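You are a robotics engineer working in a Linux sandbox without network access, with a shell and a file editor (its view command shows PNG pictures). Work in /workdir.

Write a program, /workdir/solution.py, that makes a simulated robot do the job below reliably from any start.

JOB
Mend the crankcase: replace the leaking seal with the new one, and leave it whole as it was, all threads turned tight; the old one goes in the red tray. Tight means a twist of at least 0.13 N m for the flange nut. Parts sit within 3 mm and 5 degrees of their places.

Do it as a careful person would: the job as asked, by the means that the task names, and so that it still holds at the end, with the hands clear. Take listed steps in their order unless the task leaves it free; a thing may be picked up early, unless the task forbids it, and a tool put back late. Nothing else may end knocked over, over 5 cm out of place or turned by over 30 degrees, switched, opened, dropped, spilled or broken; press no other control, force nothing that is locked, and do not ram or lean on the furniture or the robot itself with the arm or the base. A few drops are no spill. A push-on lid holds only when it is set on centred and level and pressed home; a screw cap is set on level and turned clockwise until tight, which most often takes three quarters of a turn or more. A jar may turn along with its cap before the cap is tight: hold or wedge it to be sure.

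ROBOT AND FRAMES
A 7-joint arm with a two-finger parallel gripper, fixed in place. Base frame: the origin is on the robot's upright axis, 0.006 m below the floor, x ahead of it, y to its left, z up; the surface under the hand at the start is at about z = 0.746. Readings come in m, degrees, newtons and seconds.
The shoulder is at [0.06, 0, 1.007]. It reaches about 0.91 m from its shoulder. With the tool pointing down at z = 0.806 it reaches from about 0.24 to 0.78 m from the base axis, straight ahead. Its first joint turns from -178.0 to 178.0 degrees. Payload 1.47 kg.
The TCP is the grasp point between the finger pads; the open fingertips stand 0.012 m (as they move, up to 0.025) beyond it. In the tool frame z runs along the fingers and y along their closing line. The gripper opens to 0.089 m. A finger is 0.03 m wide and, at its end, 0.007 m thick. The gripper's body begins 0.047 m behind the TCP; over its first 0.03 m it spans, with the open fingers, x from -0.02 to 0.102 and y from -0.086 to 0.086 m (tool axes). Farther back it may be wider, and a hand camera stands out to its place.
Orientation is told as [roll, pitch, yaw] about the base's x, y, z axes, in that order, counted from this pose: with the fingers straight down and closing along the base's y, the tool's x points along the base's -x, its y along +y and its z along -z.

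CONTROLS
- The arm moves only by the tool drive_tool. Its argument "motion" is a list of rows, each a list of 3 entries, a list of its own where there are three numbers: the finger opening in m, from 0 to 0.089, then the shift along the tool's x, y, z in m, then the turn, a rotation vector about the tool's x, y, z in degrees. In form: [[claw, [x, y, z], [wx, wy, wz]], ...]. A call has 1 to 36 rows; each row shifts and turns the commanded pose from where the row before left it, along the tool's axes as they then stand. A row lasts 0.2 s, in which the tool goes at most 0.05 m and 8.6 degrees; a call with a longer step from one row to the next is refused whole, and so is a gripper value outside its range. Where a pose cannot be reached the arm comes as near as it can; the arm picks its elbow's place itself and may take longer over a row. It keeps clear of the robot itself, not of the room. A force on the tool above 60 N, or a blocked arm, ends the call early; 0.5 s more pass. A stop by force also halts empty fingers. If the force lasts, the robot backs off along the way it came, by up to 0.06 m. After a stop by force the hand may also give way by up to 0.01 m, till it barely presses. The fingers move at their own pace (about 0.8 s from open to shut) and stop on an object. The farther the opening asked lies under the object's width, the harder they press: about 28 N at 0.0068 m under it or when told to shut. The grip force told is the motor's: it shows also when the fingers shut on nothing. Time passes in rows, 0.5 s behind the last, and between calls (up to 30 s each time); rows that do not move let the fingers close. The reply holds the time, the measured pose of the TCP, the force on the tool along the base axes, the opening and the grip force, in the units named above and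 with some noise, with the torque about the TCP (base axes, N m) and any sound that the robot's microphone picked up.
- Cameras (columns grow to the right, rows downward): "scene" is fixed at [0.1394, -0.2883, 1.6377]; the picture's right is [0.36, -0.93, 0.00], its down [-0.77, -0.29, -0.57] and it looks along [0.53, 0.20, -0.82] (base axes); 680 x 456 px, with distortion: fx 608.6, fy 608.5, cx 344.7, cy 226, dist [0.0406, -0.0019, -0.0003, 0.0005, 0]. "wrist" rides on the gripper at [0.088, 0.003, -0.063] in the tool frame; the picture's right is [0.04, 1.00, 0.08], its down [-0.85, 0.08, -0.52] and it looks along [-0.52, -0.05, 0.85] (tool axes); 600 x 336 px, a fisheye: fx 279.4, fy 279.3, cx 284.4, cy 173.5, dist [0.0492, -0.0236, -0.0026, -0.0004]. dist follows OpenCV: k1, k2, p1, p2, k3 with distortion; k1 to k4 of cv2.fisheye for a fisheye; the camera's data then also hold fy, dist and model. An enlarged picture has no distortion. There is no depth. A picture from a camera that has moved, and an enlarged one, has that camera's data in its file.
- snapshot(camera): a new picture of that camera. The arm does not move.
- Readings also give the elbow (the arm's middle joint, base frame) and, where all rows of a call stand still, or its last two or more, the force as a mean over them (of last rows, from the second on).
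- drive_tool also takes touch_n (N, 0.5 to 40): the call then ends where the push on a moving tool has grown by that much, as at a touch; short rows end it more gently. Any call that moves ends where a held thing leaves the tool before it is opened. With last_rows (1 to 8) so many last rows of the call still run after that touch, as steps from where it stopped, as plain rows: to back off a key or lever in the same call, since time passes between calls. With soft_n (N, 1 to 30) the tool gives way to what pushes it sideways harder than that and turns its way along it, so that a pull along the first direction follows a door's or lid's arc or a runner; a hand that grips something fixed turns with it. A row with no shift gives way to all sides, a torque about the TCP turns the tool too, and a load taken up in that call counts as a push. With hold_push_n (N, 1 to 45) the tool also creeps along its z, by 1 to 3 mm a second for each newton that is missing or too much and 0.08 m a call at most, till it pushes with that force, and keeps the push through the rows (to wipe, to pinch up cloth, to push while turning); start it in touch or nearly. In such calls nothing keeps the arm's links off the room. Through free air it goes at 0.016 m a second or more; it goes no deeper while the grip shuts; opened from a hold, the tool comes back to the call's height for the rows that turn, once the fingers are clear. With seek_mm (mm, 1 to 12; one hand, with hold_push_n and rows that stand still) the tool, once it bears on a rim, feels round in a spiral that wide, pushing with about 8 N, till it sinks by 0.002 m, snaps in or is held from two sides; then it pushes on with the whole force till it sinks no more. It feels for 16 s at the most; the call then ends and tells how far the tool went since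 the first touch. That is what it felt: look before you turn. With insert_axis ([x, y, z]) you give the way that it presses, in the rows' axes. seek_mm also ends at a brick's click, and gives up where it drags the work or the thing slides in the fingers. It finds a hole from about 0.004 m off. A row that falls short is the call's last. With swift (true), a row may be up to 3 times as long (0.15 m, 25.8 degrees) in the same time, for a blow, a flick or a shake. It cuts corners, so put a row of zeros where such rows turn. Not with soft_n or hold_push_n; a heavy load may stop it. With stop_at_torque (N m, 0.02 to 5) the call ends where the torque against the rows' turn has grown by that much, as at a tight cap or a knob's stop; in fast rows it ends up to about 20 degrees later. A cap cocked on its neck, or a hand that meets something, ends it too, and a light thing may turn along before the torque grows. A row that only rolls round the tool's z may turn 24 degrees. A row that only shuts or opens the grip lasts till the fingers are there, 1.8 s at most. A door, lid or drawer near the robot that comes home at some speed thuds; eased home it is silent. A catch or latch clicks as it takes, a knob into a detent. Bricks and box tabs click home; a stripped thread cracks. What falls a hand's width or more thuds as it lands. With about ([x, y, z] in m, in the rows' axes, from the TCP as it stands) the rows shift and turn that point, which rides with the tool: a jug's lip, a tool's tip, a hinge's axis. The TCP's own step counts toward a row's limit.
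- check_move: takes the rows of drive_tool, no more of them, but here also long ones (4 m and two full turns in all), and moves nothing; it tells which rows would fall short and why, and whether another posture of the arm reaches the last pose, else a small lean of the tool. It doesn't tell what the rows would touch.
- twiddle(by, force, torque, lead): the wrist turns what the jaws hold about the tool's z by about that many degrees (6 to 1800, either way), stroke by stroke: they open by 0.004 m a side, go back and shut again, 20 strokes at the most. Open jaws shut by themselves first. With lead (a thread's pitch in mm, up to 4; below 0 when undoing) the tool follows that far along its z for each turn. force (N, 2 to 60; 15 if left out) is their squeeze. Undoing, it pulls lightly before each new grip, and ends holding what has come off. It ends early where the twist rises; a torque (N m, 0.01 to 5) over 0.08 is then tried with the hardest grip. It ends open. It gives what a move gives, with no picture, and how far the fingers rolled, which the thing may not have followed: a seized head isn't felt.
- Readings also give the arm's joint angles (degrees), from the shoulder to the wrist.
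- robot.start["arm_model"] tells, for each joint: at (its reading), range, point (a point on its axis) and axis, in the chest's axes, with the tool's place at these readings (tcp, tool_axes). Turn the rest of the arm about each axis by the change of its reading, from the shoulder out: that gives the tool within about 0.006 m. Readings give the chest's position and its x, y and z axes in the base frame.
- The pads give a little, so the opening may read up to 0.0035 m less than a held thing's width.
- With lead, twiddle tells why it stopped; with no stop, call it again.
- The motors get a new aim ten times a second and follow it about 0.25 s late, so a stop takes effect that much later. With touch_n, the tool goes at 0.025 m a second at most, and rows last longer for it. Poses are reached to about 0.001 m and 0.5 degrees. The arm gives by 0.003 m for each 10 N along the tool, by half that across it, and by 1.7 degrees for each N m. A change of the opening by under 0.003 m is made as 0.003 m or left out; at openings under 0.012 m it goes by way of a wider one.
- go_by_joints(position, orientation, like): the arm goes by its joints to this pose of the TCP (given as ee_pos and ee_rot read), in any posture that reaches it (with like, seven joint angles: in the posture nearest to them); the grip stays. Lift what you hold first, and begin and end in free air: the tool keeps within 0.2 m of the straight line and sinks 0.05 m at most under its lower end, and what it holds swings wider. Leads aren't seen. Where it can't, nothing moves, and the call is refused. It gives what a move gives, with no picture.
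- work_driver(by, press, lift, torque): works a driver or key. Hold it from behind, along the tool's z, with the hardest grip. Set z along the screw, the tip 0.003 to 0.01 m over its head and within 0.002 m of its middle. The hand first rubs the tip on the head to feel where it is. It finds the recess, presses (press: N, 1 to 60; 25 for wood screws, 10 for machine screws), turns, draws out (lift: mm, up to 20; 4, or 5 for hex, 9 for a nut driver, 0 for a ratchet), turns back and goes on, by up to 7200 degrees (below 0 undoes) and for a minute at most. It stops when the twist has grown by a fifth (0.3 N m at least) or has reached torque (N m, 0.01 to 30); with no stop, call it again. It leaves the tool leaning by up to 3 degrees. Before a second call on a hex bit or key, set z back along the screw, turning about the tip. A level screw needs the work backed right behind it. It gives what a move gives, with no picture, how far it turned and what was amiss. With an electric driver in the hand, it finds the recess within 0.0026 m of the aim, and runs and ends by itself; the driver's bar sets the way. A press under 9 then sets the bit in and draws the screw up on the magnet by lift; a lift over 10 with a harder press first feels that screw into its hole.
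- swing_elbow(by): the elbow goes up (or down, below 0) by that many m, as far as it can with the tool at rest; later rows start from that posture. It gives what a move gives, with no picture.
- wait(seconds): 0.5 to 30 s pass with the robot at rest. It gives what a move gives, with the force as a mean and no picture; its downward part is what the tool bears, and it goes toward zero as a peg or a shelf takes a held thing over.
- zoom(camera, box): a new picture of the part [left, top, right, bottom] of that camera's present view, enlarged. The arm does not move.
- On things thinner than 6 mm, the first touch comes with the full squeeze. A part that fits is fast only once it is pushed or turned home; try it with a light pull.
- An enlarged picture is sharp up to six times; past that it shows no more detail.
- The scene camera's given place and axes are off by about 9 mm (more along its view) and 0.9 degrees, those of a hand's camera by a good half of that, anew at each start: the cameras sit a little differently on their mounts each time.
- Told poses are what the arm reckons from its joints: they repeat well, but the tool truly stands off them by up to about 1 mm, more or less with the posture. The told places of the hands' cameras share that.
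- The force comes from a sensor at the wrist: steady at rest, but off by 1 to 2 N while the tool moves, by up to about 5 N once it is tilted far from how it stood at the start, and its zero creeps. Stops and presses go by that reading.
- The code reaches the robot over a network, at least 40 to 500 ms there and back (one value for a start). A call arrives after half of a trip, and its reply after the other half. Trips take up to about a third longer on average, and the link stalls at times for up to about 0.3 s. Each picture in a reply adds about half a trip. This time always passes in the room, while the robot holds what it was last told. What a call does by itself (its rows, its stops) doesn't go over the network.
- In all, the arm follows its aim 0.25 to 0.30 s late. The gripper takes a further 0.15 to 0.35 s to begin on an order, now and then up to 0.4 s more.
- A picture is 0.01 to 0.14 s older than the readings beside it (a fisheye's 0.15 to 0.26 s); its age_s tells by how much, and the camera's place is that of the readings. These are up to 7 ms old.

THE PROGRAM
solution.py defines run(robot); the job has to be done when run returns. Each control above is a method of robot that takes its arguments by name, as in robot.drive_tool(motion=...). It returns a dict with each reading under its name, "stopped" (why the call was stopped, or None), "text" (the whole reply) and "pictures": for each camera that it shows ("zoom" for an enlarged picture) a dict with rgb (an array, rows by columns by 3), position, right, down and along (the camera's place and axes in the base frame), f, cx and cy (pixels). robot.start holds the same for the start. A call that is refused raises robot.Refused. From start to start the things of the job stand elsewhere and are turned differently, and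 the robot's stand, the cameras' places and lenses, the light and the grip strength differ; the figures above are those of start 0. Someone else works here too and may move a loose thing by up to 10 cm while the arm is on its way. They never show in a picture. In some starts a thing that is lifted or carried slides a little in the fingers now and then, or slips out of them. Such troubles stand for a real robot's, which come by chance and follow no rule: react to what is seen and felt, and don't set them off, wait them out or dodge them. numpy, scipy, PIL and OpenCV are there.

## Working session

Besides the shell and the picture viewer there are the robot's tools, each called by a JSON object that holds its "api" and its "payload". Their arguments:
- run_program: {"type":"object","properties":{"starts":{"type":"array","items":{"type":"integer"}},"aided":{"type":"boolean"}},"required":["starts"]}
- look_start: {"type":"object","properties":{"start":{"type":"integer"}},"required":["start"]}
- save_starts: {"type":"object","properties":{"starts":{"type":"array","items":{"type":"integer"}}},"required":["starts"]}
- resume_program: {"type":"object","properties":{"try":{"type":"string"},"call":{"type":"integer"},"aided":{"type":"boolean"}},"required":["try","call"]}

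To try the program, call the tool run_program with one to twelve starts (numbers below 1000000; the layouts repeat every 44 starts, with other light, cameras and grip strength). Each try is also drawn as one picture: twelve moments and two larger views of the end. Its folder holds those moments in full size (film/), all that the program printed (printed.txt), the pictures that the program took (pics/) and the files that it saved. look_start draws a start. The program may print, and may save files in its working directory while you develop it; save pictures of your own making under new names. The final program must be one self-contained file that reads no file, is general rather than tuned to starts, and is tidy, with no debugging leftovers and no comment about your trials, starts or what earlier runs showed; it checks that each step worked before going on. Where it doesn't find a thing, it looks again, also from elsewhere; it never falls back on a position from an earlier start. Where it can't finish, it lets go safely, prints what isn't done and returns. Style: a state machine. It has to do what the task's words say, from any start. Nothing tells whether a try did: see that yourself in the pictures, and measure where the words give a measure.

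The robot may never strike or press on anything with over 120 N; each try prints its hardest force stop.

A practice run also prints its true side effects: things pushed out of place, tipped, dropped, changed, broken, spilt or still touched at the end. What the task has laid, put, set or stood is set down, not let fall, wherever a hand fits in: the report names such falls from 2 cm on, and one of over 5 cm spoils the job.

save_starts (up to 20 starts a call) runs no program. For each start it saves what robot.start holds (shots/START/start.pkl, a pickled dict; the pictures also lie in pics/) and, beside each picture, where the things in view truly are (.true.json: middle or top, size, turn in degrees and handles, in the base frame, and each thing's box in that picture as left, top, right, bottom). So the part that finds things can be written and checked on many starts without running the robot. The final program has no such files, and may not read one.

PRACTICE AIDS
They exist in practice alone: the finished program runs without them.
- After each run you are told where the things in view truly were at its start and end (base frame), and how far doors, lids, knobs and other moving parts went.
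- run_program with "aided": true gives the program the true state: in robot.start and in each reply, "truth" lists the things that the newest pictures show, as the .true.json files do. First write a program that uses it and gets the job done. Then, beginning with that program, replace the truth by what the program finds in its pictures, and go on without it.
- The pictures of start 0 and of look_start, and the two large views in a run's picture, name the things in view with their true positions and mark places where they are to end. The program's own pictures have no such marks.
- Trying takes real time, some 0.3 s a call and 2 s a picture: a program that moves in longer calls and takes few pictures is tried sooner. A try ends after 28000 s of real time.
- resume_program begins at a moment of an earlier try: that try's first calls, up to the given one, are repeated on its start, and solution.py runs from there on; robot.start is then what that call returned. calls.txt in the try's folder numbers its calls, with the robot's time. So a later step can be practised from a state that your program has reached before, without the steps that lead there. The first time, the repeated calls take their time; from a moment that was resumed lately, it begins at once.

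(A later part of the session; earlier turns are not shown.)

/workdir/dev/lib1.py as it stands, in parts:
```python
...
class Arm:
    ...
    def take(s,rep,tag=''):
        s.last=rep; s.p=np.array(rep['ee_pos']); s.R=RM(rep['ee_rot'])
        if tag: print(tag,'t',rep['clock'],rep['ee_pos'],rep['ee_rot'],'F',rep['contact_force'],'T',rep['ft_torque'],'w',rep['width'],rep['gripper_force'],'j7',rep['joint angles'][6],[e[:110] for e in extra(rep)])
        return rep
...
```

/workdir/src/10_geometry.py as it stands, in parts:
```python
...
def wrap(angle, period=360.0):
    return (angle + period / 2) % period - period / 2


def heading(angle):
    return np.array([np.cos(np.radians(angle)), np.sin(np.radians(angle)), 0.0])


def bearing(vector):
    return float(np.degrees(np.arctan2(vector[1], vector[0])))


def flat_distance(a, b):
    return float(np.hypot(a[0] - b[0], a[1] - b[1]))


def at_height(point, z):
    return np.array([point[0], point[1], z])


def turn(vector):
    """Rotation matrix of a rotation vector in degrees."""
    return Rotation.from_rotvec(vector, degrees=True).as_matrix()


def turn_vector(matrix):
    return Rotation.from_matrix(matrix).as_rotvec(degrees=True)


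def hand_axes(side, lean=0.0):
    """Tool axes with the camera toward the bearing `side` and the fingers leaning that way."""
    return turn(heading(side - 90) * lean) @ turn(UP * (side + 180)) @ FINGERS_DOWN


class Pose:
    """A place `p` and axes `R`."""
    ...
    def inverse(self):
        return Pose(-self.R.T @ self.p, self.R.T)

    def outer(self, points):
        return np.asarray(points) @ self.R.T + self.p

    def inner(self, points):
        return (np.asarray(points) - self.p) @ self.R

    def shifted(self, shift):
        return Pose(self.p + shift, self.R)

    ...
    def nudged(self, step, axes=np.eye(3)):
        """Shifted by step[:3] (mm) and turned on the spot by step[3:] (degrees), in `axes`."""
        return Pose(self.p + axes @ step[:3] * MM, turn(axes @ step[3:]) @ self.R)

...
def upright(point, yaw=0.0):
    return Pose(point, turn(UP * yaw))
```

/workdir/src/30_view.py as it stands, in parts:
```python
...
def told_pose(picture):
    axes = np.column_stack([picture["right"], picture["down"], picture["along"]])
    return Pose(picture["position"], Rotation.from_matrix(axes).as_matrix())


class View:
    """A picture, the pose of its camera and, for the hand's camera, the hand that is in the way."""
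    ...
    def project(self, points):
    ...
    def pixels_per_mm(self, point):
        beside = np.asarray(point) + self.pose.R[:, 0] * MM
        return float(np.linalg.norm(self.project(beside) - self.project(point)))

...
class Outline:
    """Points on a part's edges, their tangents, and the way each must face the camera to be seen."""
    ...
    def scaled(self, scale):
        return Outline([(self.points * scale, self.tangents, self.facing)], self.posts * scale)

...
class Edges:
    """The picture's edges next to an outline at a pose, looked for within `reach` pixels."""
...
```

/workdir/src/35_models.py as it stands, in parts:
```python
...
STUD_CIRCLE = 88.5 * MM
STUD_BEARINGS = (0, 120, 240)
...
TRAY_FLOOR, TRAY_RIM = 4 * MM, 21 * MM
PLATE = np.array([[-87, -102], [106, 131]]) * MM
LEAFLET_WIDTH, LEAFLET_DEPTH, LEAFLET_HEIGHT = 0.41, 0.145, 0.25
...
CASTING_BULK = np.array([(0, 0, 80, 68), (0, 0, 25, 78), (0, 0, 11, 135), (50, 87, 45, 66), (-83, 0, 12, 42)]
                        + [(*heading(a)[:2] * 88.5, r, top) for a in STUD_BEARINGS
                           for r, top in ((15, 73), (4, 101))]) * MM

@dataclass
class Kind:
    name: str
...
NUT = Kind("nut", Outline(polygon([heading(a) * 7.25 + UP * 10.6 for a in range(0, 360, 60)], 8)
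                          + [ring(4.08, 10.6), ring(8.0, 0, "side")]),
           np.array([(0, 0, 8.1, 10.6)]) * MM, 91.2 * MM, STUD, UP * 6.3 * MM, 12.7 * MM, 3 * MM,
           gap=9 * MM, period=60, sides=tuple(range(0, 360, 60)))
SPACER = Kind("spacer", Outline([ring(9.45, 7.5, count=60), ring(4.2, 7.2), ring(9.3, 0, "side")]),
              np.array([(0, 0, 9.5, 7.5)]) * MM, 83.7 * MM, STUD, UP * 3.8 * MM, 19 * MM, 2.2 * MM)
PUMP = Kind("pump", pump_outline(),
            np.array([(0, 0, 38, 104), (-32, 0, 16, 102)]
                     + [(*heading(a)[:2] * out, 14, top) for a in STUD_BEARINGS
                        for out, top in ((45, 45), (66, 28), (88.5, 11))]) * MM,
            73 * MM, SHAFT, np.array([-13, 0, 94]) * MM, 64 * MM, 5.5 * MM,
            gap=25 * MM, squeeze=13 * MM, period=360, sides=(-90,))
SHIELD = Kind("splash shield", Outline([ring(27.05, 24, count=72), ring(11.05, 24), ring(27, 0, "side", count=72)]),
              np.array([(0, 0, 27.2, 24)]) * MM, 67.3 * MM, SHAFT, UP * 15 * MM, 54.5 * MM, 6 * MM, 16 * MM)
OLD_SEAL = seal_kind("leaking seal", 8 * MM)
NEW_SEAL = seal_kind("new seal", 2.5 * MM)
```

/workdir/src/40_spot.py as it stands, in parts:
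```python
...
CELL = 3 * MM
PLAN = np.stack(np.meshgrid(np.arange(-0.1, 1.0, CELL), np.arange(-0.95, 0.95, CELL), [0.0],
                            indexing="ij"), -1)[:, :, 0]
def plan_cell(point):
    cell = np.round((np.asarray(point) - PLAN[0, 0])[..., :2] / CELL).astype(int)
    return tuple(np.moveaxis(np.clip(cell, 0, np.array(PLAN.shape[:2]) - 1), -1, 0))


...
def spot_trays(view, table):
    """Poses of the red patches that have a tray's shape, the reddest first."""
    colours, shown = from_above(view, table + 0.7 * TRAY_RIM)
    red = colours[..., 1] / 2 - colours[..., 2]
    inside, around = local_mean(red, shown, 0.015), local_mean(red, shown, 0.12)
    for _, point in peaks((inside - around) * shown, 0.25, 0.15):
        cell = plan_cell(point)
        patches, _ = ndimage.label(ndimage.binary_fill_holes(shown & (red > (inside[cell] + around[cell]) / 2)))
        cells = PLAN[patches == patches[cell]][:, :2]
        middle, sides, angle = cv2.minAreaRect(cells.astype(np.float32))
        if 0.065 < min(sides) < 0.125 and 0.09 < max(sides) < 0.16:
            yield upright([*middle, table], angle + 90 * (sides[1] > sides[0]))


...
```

View /workdir/view/m.png

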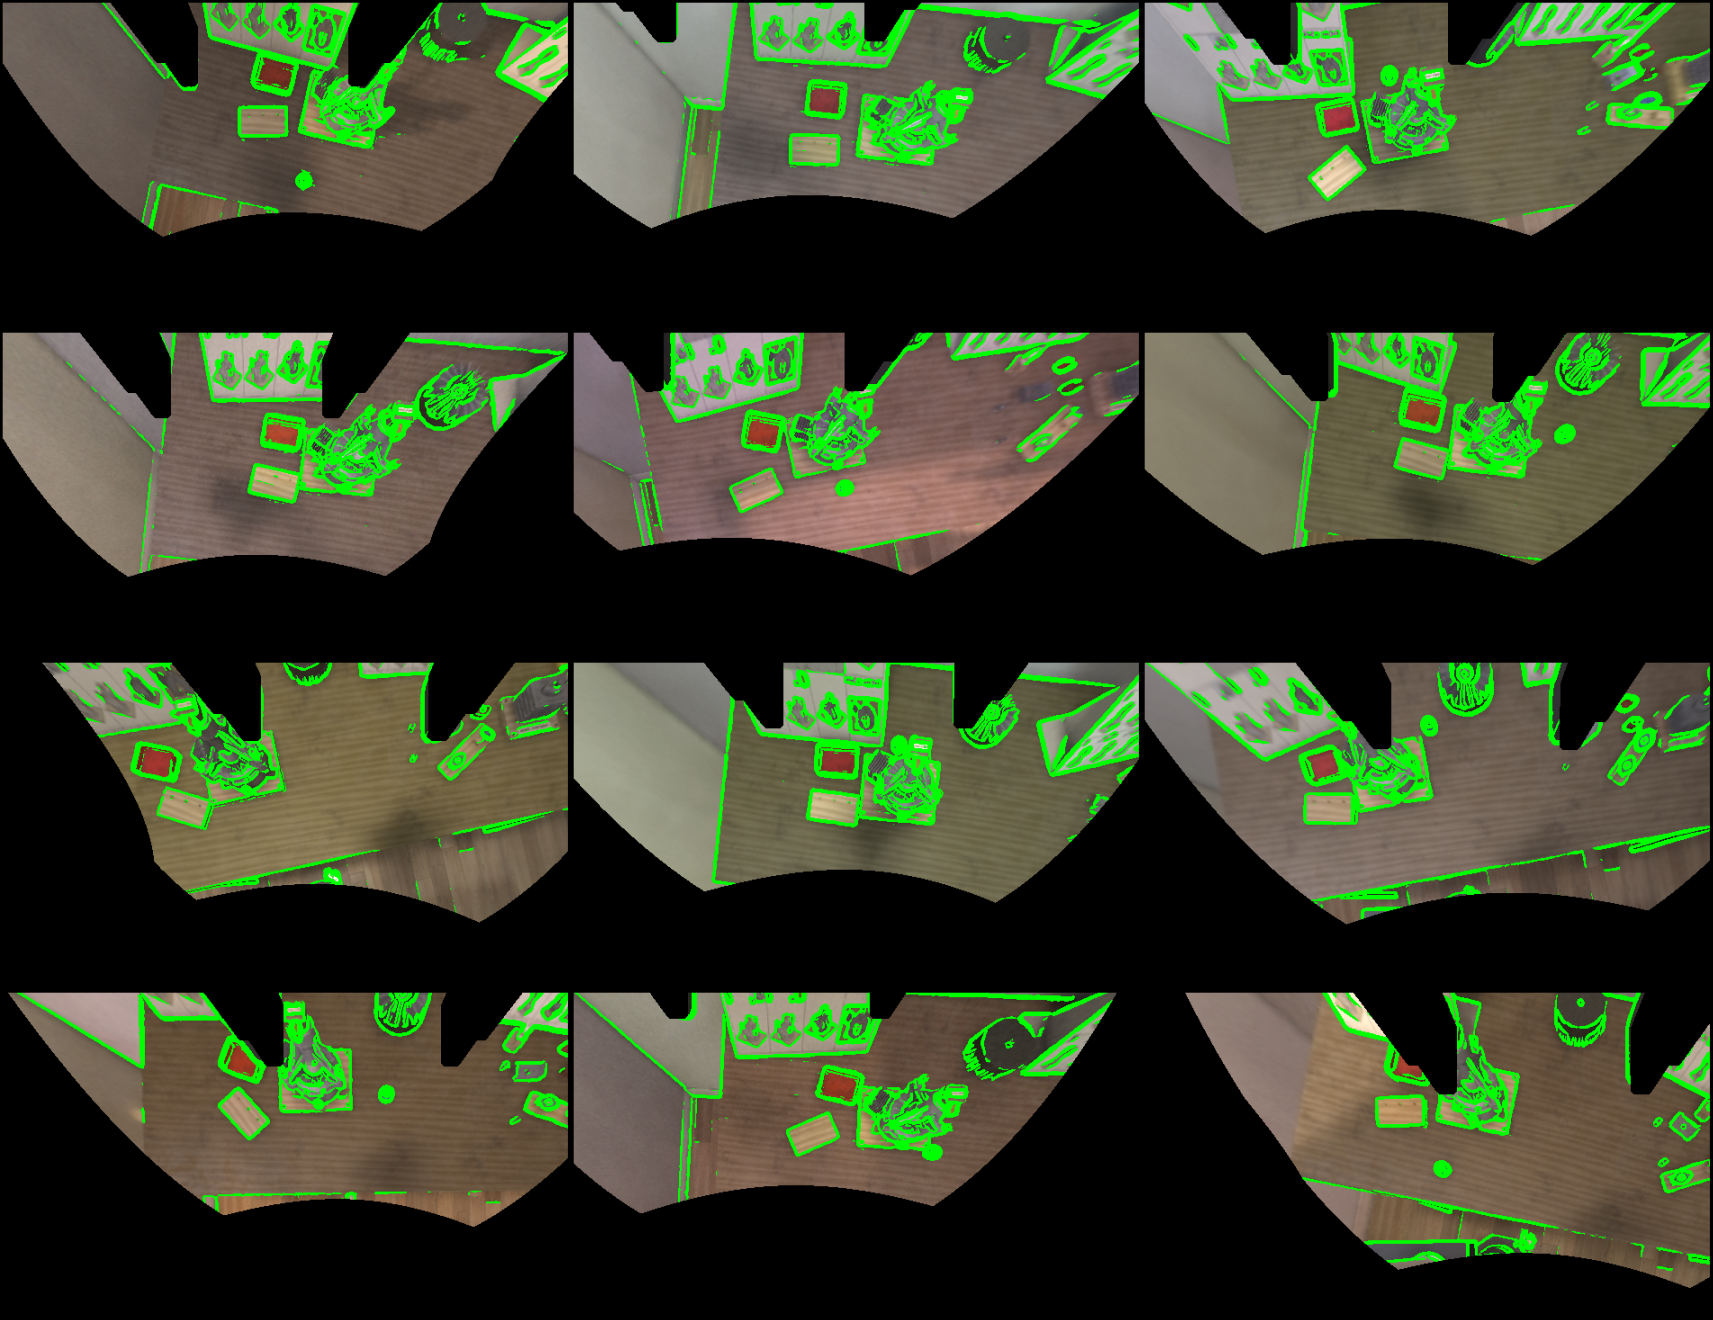

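```bash
cd /workdir && cat > src/20_sizes.py <<'E'
# ---------------------------------------------------------------- the hand's shape and reach

WIDEST = 0.089
SHOULDER_OUT, SHOULDER_HEIGHT, ARM_LENGTH = 0.06, 1.007, 0.635
HAND_LENGTH, WRIST_OFFSET, WRIST_RANGE = 0.2467, 0.076, 160


def tip_reach(width):
    """How far the fingertips stand beyond the TCP at this opening."""
    return float(np.interp(width / MM, [0, 12, 20, 35, 50, 70, 89],
                           [23.4, 24.2, 24.4, 23.7, 21.9, 17.7, 11.5])) * MM


def finger_boxes(width):
    """Boxes in the tool frame round both fingers and their links."""
    tip, half = tip_reach(width), width / 2
    for side in (-1, 1):
        for depth, thickness, front, back in ((16, 8, -0.5, 42), (11, 16, 7, 42), (17, 50, 36, 90)):
            near, far = sorted([side * (half + 0.3 * MM), side * (half + thickness * MM)])
            yield (np.array([-depth * MM, near, tip - back * MM]),
                   np.array([depth * MM, far, tip - front * MM]))


def hand_points(width):
    """Points in the tool frame on the fingers, links, palm and camera, and on its line of sight."""
    tip, half = tip_reach(width) / MM, width / MM / 2
    knuckle = 60 + 0.6 * half
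    sections = [(15, half, tip), (15, half + 7, tip), (10, half + 13, tip - 10), (12, half + 17, tip - 36),
                (16, (half + 17 + knuckle) / 2, -30), (16, knuckle, -48), (22, 30, -47), (22, 10, -47),
                (35, 50, -100), (75, 25, -130), (45, 45, -220)]
    points = [(x, side * y, z) for depth, y, z in sections for side in (-1, 1) for x in np.linspace(-depth, depth, 5)]
    points += [(x, y, z) for x, z in ((70, -55), (88, -47), (104, -47), (112, -80)) for y in (-20, 0, 24)]
    points += [(88 * part, 0, tip - (63 + tip) * part) for part in (0.3, 0.5, 0.7)]
    return np.array(points) * MM


def wrist_angles(tool):
    """The tool's lean as a rotation vector, and the camera's bearing within half a turn of outward."""
    axis = np.cross(-UP, tool.R[:, 2])
    lean = axis / (np.linalg.norm(axis) + 1e-12) * np.degrees(np.arctan2(np.linalg.norm(axis), -tool.R[2, 2]))
    outward = bearing(tool.p)
    return lean, outward + wrap(bearing(turn(-lean) @ tool.R[:, 0]) - outward)


def blend(start, goal, fraction):
    """A tool pose on the straight way; the wrist turns the way round that keeps it off its stop."""
    (lean, side), (last_lean, last_side) = wrist_angles(start), wrist_angles(goal)
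    return Pose(start.p + fraction * (goal.p - start.p),
                turn(lean + fraction * (last_lean - lean)) @ hand_axes(side + fraction * (last_side - side)))


def way(start, goal, step, eased=True):
    """Tool poses from start to goal, one for each row of a move."""
    (lean, side), (last_lean, last_side) = wrist_angles(start), wrist_angles(goal)
    angle = np.linalg.norm(last_lean - lean) + abs(last_side - side)
    count = max(np.linalg.norm(goal.p - start.p) / step, angle / 8) * (1.5 if eased else 1)
    fractions = np.linspace(0, 1, int(count) + 2)[1:]
    return [blend(start, goal, f * f * (3 - 2 * f) if eased else f) for f in fractions]


def in_reach(tool):
    wrist = tool.p - HAND_LENGTH * tool.R[:, 2]
    span = wrist - heading(bearing(wrist)) * SHOULDER_OUT - UP * SHOULDER_HEIGHT
    along = span @ tool.R[:, 2]
    length = np.hypot(np.sqrt(span @ span - along ** 2) - WRIST_OFFSET, along)
    return 0.17 < length < ARM_LENGTH and abs(wrist_angles(tool)[1] - bearing(tool.p)) < WRIST_RANGE


E
cat > src/50_arm.py <<'E'
# ---------------------------------------------------------------- the arm and its cameras

STILL = [0.0, 0.0, 0.0]


class Trouble(Exception):
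    """A step did not go as it should."""


class Arm:
    """Drives the arm, and keeps its latest readings and the pose it was last told to take."""

    def __init__(self, robot):
        self.robot = robot
        self.read(robot.start)
        self.aim, self.claw = self.pose, min(self.width, WIDEST)

    def read(self, reply):
        axes = Rotation.from_euler("xyz", reply["ee_rot"], degrees=True).as_matrix()
        self.pose = Pose(reply["ee_pos"], axes @ FINGERS_DOWN)
        self.force = np.array(reply["contact_force"])
        self.twist = reply["ft_torque"][2]
        self.width = reply["width"]
        self.heard = str(reply.get("heard") or "")
        return reply.get("stopped")

    def drive(self, rows, **stops):
        """Run the rows; returns why they were cut short, or None."""
        for first in range(0, len(rows), 36):
            stopped = self.read(self.robot.drive_tool(motion=rows[first:first + 36], **stops))
            if stopped:
                return stopped
        return None

    def follow(self, poses, **stops):
        steps = [a.inverse() @ b for a, b in zip([self.aim] + poses, poses)]
        stopped = self.drive([[self.claw, step.p.round(7).tolist(), turn_vector(step.R).round(5).tolist()]
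                              for step in steps], **stops)
        self.aim = poses[-1]
        return stopped

    def move(self, *goals):
        """Go through free air by way of the goals, and come to rest."""
        poses = []
        for start, goal in zip((self.aim, *goals), goals):
            poses += way(start, goal, 0.04) + [goal]
        stopped = self.follow(poses + [goals[-1]])
        if stopped or np.linalg.norm(self.pose.p - self.aim.p) > 0.008:
            self.aim = self.pose
            raise Trouble(f"the arm did not get there ({stopped or 'out of reach'})")

    def feel(self, z, force, step=2 * MM):
        """Go straight up or down to z; returns True if the push grew by `force` on the way."""
        stopped = self.follow(way(self.aim, self.aim.at(z), step, eased=False), touch_n=force)
        if stopped:
            self.aim = self.aim.at(self.pose.p[2])
        return bool(stopped)

    def align(self, goal):
        """Go to the goal and take out what the readings show to be left over."""
        self.move(goal)
        for _ in range(3):
            twist = wrap(self.pose.yaw - goal.yaw)
            if flat_distance(self.pose.p, goal.p) < 0.45 * MM and abs(twist) < 0.25:
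                break
            self.aim = blend(self.aim, self.pose, 0.7)
            self.move(goal)

    def unfold(self, goal):
        """Go to the goal by the joints, into the posture with the elbow up."""
        outward = bearing(goal.p)
        angles = Rotation.from_matrix(goal.R @ FINGERS_DOWN).as_euler("xyz", degrees=True)
        stopped = self.read(self.robot.go_by_joints(
            position=goal.p.tolist(), orientation=angles.tolist(),
            like=[outward, 20, 0, 100, 0, 80, outward - wrist_angles(goal)[1]]))
        self.aim = self.pose if stopped else goal
        if stopped:
            raise Trouble(f"the arm did not get there ({stopped})")

    def grip(self, width):
        self.claw = float(np.clip(width, 0, WIDEST))
        self.drive([[self.claw, STILL, STILL]])

    def roll(self, angle, step=20, **stops):
        """Turn clockwise about the tool's axis; returns True if a stop ended it."""
        count = int(np.ceil(abs(angle) / step)) or 1
        stopped = self.drive([[self.claw, STILL, [0, 0, angle / count]]] * count, **stops)
        if stopped:
            angle = wrap(self.aim.yaw - self.pose.yaw)
        self.aim = self.aim @ Pose(STILL, turn(UP * angle))
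        return bool(stopped)

    def strokes(self, angle, opening, climbs):
        """For each climb: open, rise by it, swing back, shut as before and turn clockwise by `angle`."""
        rows = []
        for climb in climbs:
            rows += [[opening, STILL, STILL], [opening, [0, 0, -climb], STILL]]
            rows += [[opening, STILL, [0, 0, -angle / 3]]] * 3 + [[self.claw, STILL, STILL]]
            rows += [[self.claw, STILL, [0, 0, angle / 3]]] * 3
        stopped = self.drive(rows)
        self.aim = self.pose if stopped else self.aim.shifted(UP * sum(climbs))
        if stopped:
            raise Trouble(f"turning was cut short ({stopped})")


class Eyes:
    """Takes pictures, and keeps how the hand's camera truly sits on the hand."""

    def __init__(self, robot, arm):
        self.robot, self.arm = robot, arm
        self.lens = robot.snapshot(camera="wrist")["pictures"]["wrist"]
        self.mount = self.told_mount = arm.pose.inverse() @ told_pose(self.lens)

    def from_hand(self, picture):
        tool = told_pose(picture) @ self.told_mount.inverse()
        return View(picture, tool @ self.mount, tool, self.arm.width)

    def scene(self):
        return View(self.robot.snapshot(camera="scene")["pictures"]["scene"])

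    def wide(self):
        return self.from_hand(self.robot.snapshot(camera="wrist")["pictures"]["wrist"])

    def close_up(self, points, margin):
        """An enlarged picture of the points and a margin round them."""
        view = View(self.lens, self.arm.pose @ self.mount)
        size = np.array(view.rgb.shape[1::-1])
        pixels = view.project(points)
        half = np.ptp(pixels, axis=0).max() / 2 + margin / MM * view.pixels_per_mm(points.mean(0))
        half = np.clip(half, 50, size[1] / 2)
        middle = np.clip((pixels.min(0) + pixels.max(0)) / 2, half, size - half)
        box = np.concatenate([middle - half, middle + half]).round(1).tolist()
        return self.from_hand(self.robot.zoom(camera="wrist", box=box)["pictures"]["zoom"])

    def calibrate(self, views, outline, poses, z):
        """Fit the camera's mount to views of one level outline at the felt height z; returns its pose."""
        edges = [Edges(view, outline, pose, 3) for view, pose in zip(views, poses)]
        start = upright(at_height(np.mean([pose.p for pose in poses], 0), z), poses[0].yaw)

        def unpack(values):
            return (self.told_mount.nudged(values[:6]),
                    start.nudged(np.array([*values[6:8], 0, 0, 0, values[8]])), 1 + values[9] / 100)

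        def misses(values):
            mount, pose, scale = unpack(values)
            play = values[10:].reshape(-1, 3)
            seen = [View(view.picture, view.tool.shifted(shift * MM) @ mount) for view, shift in zip(views, play)]
            return np.concatenate([0.3 * e.misses(view, pose, scale) for e, view in zip(edges, seen)]
                                  + [values[:3] / 6, values[3:6] / 0.4, play.ravel() / 0.2])

        values = least_squares(misses, np.zeros(10 + 3 * len(views))).x
        if np.abs(values[10:]).max() > 1.2:
            raise Trouble("the views of the pump's label do not agree")
        self.mount, pose, scale = unpack(values)
        for view in views:
            view.pose = view.tool @ self.mount
        return pose, scale


E
cat > src/60_bench.py <<'E'
# ---------------------------------------------------------------- what is known of the bench

class Part:
    """One loose part: where it belongs, where it was last seen, and how it lies in the hand."""

    def __init__(self, kind, case, scale, stud=None):
        self.kind, self.scale, self.name = kind, scale, kind.name
        self.outline, self.bulk = kind.outline.scaled(scale), kind.bulk * scale
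        self.width = kind.width * scale
        self.opening = min(WIDEST, self.width + kind.gap)
        self.height = self.bulk[:, 3].max()
        self.radius = (np.hypot(self.bulk[:, 0], self.bulk[:, 1]) + self.bulk[:, 2]).max()
        place = np.zeros(3) if stud is None else heading(stud) * STUD_CIRCLE
        self.seat = case @ upright((place + UP * kind.seat) * scale, stud or 0)
        self.side = self.seat.yaw + kind.sides[0]
        self.post_top = case.p[2] + kind.post[1] * scale
        self.pose = self.seat
        self.hold = None
        self.fast = True

    def on_post(self, pose=None):
        pose = pose or self.pose
        return flat_distance(pose.p, self.seat.p) < 5 * MM and pose.p[2] < self.post_top + MM

    def outline_at(self, pose):
        """Its outline, with the post that hides some of it there."""
        if not self.on_post(pose):
            return self.outline
        post = [0, 0, self.kind.post[0] * self.scale + 0.2 * MM, 0, self.post_top - pose.p[2]]
        return Outline([(self.outline.points, self.outline.tangents, self.outline.facing)],
                       [*self.outline.posts, post])

    def surface(self):
        """Points round its bulk, in its own frame."""
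        return np.array([heading(angle) * radius + (x, y, z) for x, y, radius, top in self.bulk
                         for z in (0, top) for angle in range(0, 360, 30)])

    def grasp(self, side, lean=0.0, floor=-np.inf):
        """The tool pose that pinches it with the camera toward `side`, the fingertips clear of `floor`."""
        axes = hand_axes(side, lean)
        pinch = self.pose.outer(self.kind.pinch * self.scale)
        aside = np.clip(-20 * MM * axes[2, 0], -8 * MM, 8 * MM)
        room = pinch[2] - floor - 1.2 * MM - (15 * MM - abs(aside)) * abs(axes[2, 0])
        bite = min(self.kind.bite, room / -axes[2, 2])
        return Pose(pinch - axes @ [aside, 0, tip_reach(self.width) - bite], axes)


def box_distance(points, low, high):
    return np.maximum(low - points[..., :2], points[..., :2] - high).max(-1)


class Bench:
    """The crankcase and what stands round it; tells where the hand and the parts have room."""

    def __init__(self, case, scale):
        self.case, self.scale, self.table = case, scale, case.p[2]
        self.nuts, self.spacers = ([Part(kind, case, scale, stud) for stud in STUD_BEARINGS] for kind in (NUT, SPACER))
        self.pump, self.shield, self.old_seal, self.new_seal = (
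            Part(kind, case, scale) for kind in (PUMP, SHIELD, OLD_SEAL, NEW_SEAL))
        self.new_seal.pose, self.new_seal.fast = None, False
        self.parts = [*self.nuts, *self.spacers, self.pump, self.shield, self.old_seal, self.new_seal]
        self.leaflet = self.tray = self.tray_size = None
        self.clutter = np.zeros(PLAN.shape[:2], bool)

    def standing(self, without=None):
        return [part for part in self.parts if part.pose and not part.hold and part is not without]

    def heights(self, points, margin, without=None):
        """How high the known things stand within `margin` of each point."""
        tops = 0.013 * (box_distance(self.case.inner(points), *PLATE * self.scale) < margin)
        if self.tray:
            outside = box_distance(self.tray.inner(points), -self.tray_size / 2, self.tray_size / 2)
            tops = np.maximum(tops, TRAY_RIM * (abs(outside + 2 * MM) < margin + 2 * MM))
        if self.leaflet:
            local = self.leaflet.inner(points)
            slope = np.clip((local[..., 0] + 2 * margin) / LEAFLET_DEPTH, 0, 1) * LEAFLET_HEIGHT
            near = box_distance(local, np.zeros(2), np.array([2 * LEAFLET_DEPTH, LEAFLET_WIDTH])) < 2 * margin
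            tops = np.maximum(tops, slope * near)
        tops = tops + self.table
        bulks = [(self.case, CASTING_BULK * self.scale)] + [(part.pose, part.bulk) for part in self.standing(without)]
        for pose, bulk in bulks:
            for x, y, radius, top in bulk:
                ends = pose.outer([[x, y, 0], [x, y, top]])
                tilted = np.sin(np.radians(pose.tilt))
                near = np.linalg.norm((points - ends.mean(0))[..., :2], axis=-1) < radius + margin + tilted * top / 2
                tops = np.maximum(tops, near * (ends[:, 2].max() + tilted * radius))
        return tops

    def clearance(self, points, margin, without=None):
        return float((points[..., 2] - self.heights(points, margin, without)).min())

    def roomiest(self, choices, part):
        """Of (cost, tool pose) pairs, the pose in reach that is cheapest and leaves the hand most room."""
        hand, rated = hand_points(part.opening), []
        for cost, tool in choices:
            if in_reach(tool) and in_reach(tool.at(self.table + 0.19)):
                points = tool.outer(hand)
                low = points[(points[:, 2] < self.table + 0.03)]
                cost += abs(wrist_angles(tool)[1] - bearing(tool.p)) / 180
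                cost += 3 * self.clutter[plan_cell(low)].sum() / (len(low) + 1)
                for margin, penalty in ((0.5 * MM, 50), (3 * MM, 6), (7 * MM, 2), (15 * MM, 1)):
                    overlap = -self.clearance(points, margin, part)
                    cost += penalty * (1 + overlap / 0.02) * (overlap > 0)
                rated.append((cost, tool))
        if not rated:
            raise Trouble(f"the {part.name} or its place is out of reach")
        return min(rated, key=lambda pair: pair[0])[1]

    def grasp(self, part):
        if part.on_post():
            period = part.kind.period
            turned = wrap(part.pose.yaw + part.kind.sides[0] - part.side, period) if period else 0
            return part.grasp(part.side + turned)
        floor = part.pose.outer(part.surface())[:, 2].min()
        return self.roomiest([(4 * (lean != 0) + abs(lean) / 30, part.grasp(part.pose.yaw + side, lean, floor))
                              for side in part.kind.sides for lean in (0, 12, 24, 36, -15)], part)

    def free_spot(self, part, near):
        """A spot of bare table in easy reach, with room round it for the part and the hand."""
        room = ndimage.distance_transform_edt(~self.clutter) * CELL
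        room = np.minimum(room, box_distance(self.case.inner(PLAN), *PLATE * self.scale) - 0.01)
        for other in self.standing(part):
            extra = 0.05 * (PUMP in (other.kind, part.kind))
            room = np.minimum(room, np.linalg.norm((PLAN - other.pose.p)[..., :2], axis=-1) - other.radius - extra)
        if self.tray:
            room = np.minimum(room, box_distance(self.tray.inner(PLAN), -self.tray_size / 2, self.tray_size / 2))
        out = np.linalg.norm(PLAN, axis=-1)
        cost = np.linalg.norm((PLAN - near)[..., :2], axis=-1) + 20 * np.maximum(0, part.radius + 0.045 - room)
        cost += 10 * np.maximum(0, abs(out - 0.53) - 0.14)
        cell = np.unravel_index(cost.argmin(), cost.shape)
        if room[cell] < part.radius + 0.015:
            raise Trouble(f"there is no room on the bench for the {part.name}")
        return at_height(PLAN[cell], self.table)


E
python3 - <<'E'
import re
s=open('/workdir/src/35_models.py').read()
s=s.replace("@dataclass\nclass Kind","@dataclass(eq=False)\nclass Kind")
open('/workdir/src/35_models.py','w').write(s)
s=open('/workdir/src/40_spot.py').read()
s=s.replace('''yield upright([*middle, table], angle + 90 * (sides[1] > sides[0]))''','''yield upright([*middle, table], angle), np.array(sides)''').replace("Poses of the red patches","Poses and sizes of the red patches")
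open('/workdir/src/40_spot.py','w').write(s)
E
grep -n "heard\|stops so far" runs/012_start1/log.txt runs/016_start1/log.txt | head -5; head -3 runs/016_start1/calls.txt; tail -3 runs/016_start1/calls.txt; ls runs/016_start1; grep -n "screw\|tight" runs/014_start1/log.txt | tail -22 | cut -c1-220
```

```text
runs/012_start1/log.txt:12:pull t 538.4 [0.566, -0.1802, 0.8418] [0.1, 0.0, 168.9] F [-1.8, 0.9, 0.2] T [0.01, 0.1, 0.0] w 0.0383 24.9 j7 -3.2 ['heard: pop']
runs/016_start1/log.txt:21:push t 626.2 [0.5661, -0.1802, 0.837] [-0.1, -0.2, 169.1] F [-6.0, 1.4, 12.2] T [0.15, 0.17, 0.01] w 0.0383 26.2 j7 -3.6 ['heard: snap']
1 0.1 s snapshot
2 0.2 s snapshot
3 3.8 s go_by_joints
285 640.0 s zoom
286 640.1 s zoom
287 641.0 s drive_tool
calls.txt
film
film.png
index.jsonl
log.txt
pics
printed.txt
solution.py
96:tight 6 t 923.8 [0.6509, -0.1969, 0.8513] [0.2, -0.1, 163.4] F [1.1, -2.9, 0.6] T [-0.09, 0.05, 0.22] w 0.0137 25.4 j7 -4.0 []
97:tight 6 t 924.6 [0.6507, -0.1968, 0.8513] [0.3, 0.0, 159.6] F [1.4, -2.3, 0.6] T [-0.11, 0.02, 0.18] w 0.014 26.1 j7 -0.4 []
98:tight 6 t 925.6 [0.6508, -0.197, 0.8513] [0.1, 0.0, 155.0] F [2.2, -3.2, 0.6] T [-0.13, -0.09, 0.07] w 0.014 26.5 j7 3.7 []
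99:tight 6 t 926.5 [0.651, -0.197, 0.8513] [0.3, 0.1, 151.4] F [-0.3, -3.0, 0.6] T [-0.14, 0.05, 0.17] w 0.014 26.2 j7 7.2 []
100:tight 6 t 927.3 [0.6508, -0.197, 0.8513] [0.2, -0.2, 147.3] F [-1.1, -2.3, 0.6] T [-0.1, 0.07, 0.13] w 0.014 26.5 j7 10.9 []
101:tight 6 t 928.1 [0.6507, -0.197, 0.8513] [0.1, 0.1, 143.1] F [-0.1, -3.2, 0.8] T [-0.11, 0.04, 0.11] w 0.014 26.5 j7 14.8 []
102:tight 6 t 928.9 [0.6506, -0.1969, 0.8513] [0.2, 0.1, 139.2] F [-0.3, -2.6, 0.7] T [-0.1, 0.02, 0.06] w 0.014 25.9 j7 18.4 []
105:tight 7 t 935.6 [0.6514, -0.1965, 0.8516] [-0.1, 0.0, -164.8] F [1.2, -0.8, 0.5] T [-0.11, -0.04, 0.05] w 0.0137 24.8 j7 -33.6 []
106:tight 7 t 936.5 [0.6516, -0.1965, 0.8515] [-0.1, 0.1, -168.7] F [0.4, -0.4, 0.9] T [-0.07, 0.01, 0.02] w 0.0131 23.7 j7 -29.9 []
107:tight 7 t 937.3 [0.6512, -0.1966, 0.8515] [0.1, 0.2, -173.2] F [2.1, -1.8, 0.7] T [-0.07, 0.02, -0.01] w 0.0128 22.7 j7 -25.8 []
108:tight 7 t 938.1 [0.6512, -0.1966, 0.8515] [0.1, 0.2, -176.8] F [0.9, -0.8, 0.7] T [-0.07, -0.01, -0.03] w 0.0124 22.9 j7 -22.4 []
109:tight 7 t 938.9 [0.651, -0.1966, 0.8515] [0.2, 0.2, 179.3] F [1.3, -2.0, 0.6] T [-0.08, 0.06, 0.17] w 0.0124 22.7 j7 -18.7 []
110:tight 7 t 939.8 [0.651, -0.1967, 0.8515] [0.1, 0.1, 175.4] F [2.6, -2.3, 0.6] T [-0.13, 0.02, 0.25] w 0.0128 22.6 j7 -15.2 []
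111:tight 7 t 940.6 [0.6505, -0.1967, 0.8516] [0.2, 0.2, 171.4] F [1.6, -2.1, 0.5] T [-0.08, 0.0, 0.25] w 0.0131 23.6 j7 -11.4 []
112:tight 7 t 941.4 [0.6509, -0.1969, 0.8516] [0.0, -0.1, 167.4] F [0.1, -2.5, 0.7] T [-0.1, -0.01, 0.2] w 0.0137 24.3 j7 -7.7 []
113:tight 7 t 942.2 [0.6507, -0.1968, 0.8516] [0.2, -0.1, 163.3] F [-0.7, -2.7, 0.6] T [-0.1, -0.03, 0.21] w 0.0137 24.6 j7 -3.8 []
114:tight 7 t 943.0 [0.6508, -0.1969, 0.8516] [0.1, 0.3, 159.3] F [0.4, -2.4, 0.6] T [-0.15, 0.01, 0.21] w 0.014 26.0 j7 -0.2 []
115:tight 7 t 943.9 [0.6506, -0.1969, 0.8516] [0.0, 0.1, 155.4] F [-0.2, -2.4, 0.6] T [-0.12, 0.07, 0.17] w 0.014 25.6 j7 3.4 []
116:tight 7 t 944.7 [0.6507, -0.1968, 0.8516] [0.3, 0.1, 151.0] F [0.0, -2.9, 0.7] T [-0.06, 0.02, 0.16] w 0.014 25.7 j7 7.6 []
117:tight 7 t 945.5 [0.6508, -0.1969, 0.8516] [0.3, 0.0, 147.0] F [0.5, -2.8, 0.5] T [-0.09, 0.02, 0.13] w 0.014 26.2 j7 11.3 []
118:tight 7 t 946.4 [0.6507, -0.1969, 0.8516] [0.3, 0.2, 143.1] F [-0.4, -2.8, 0.7] T [-0.07, 0.03, 0.08] w 0.014 26.0 j7 14.9 []
119:tight 7 t 947.2 [0.6505, -0.197, 0.8516] [0.0, 0.3, 139.2] F [0.4, -3.0, 0.5] T [-0.11, 0.05, 0.07] w 0.014 25.1 j7 18.4 []
```

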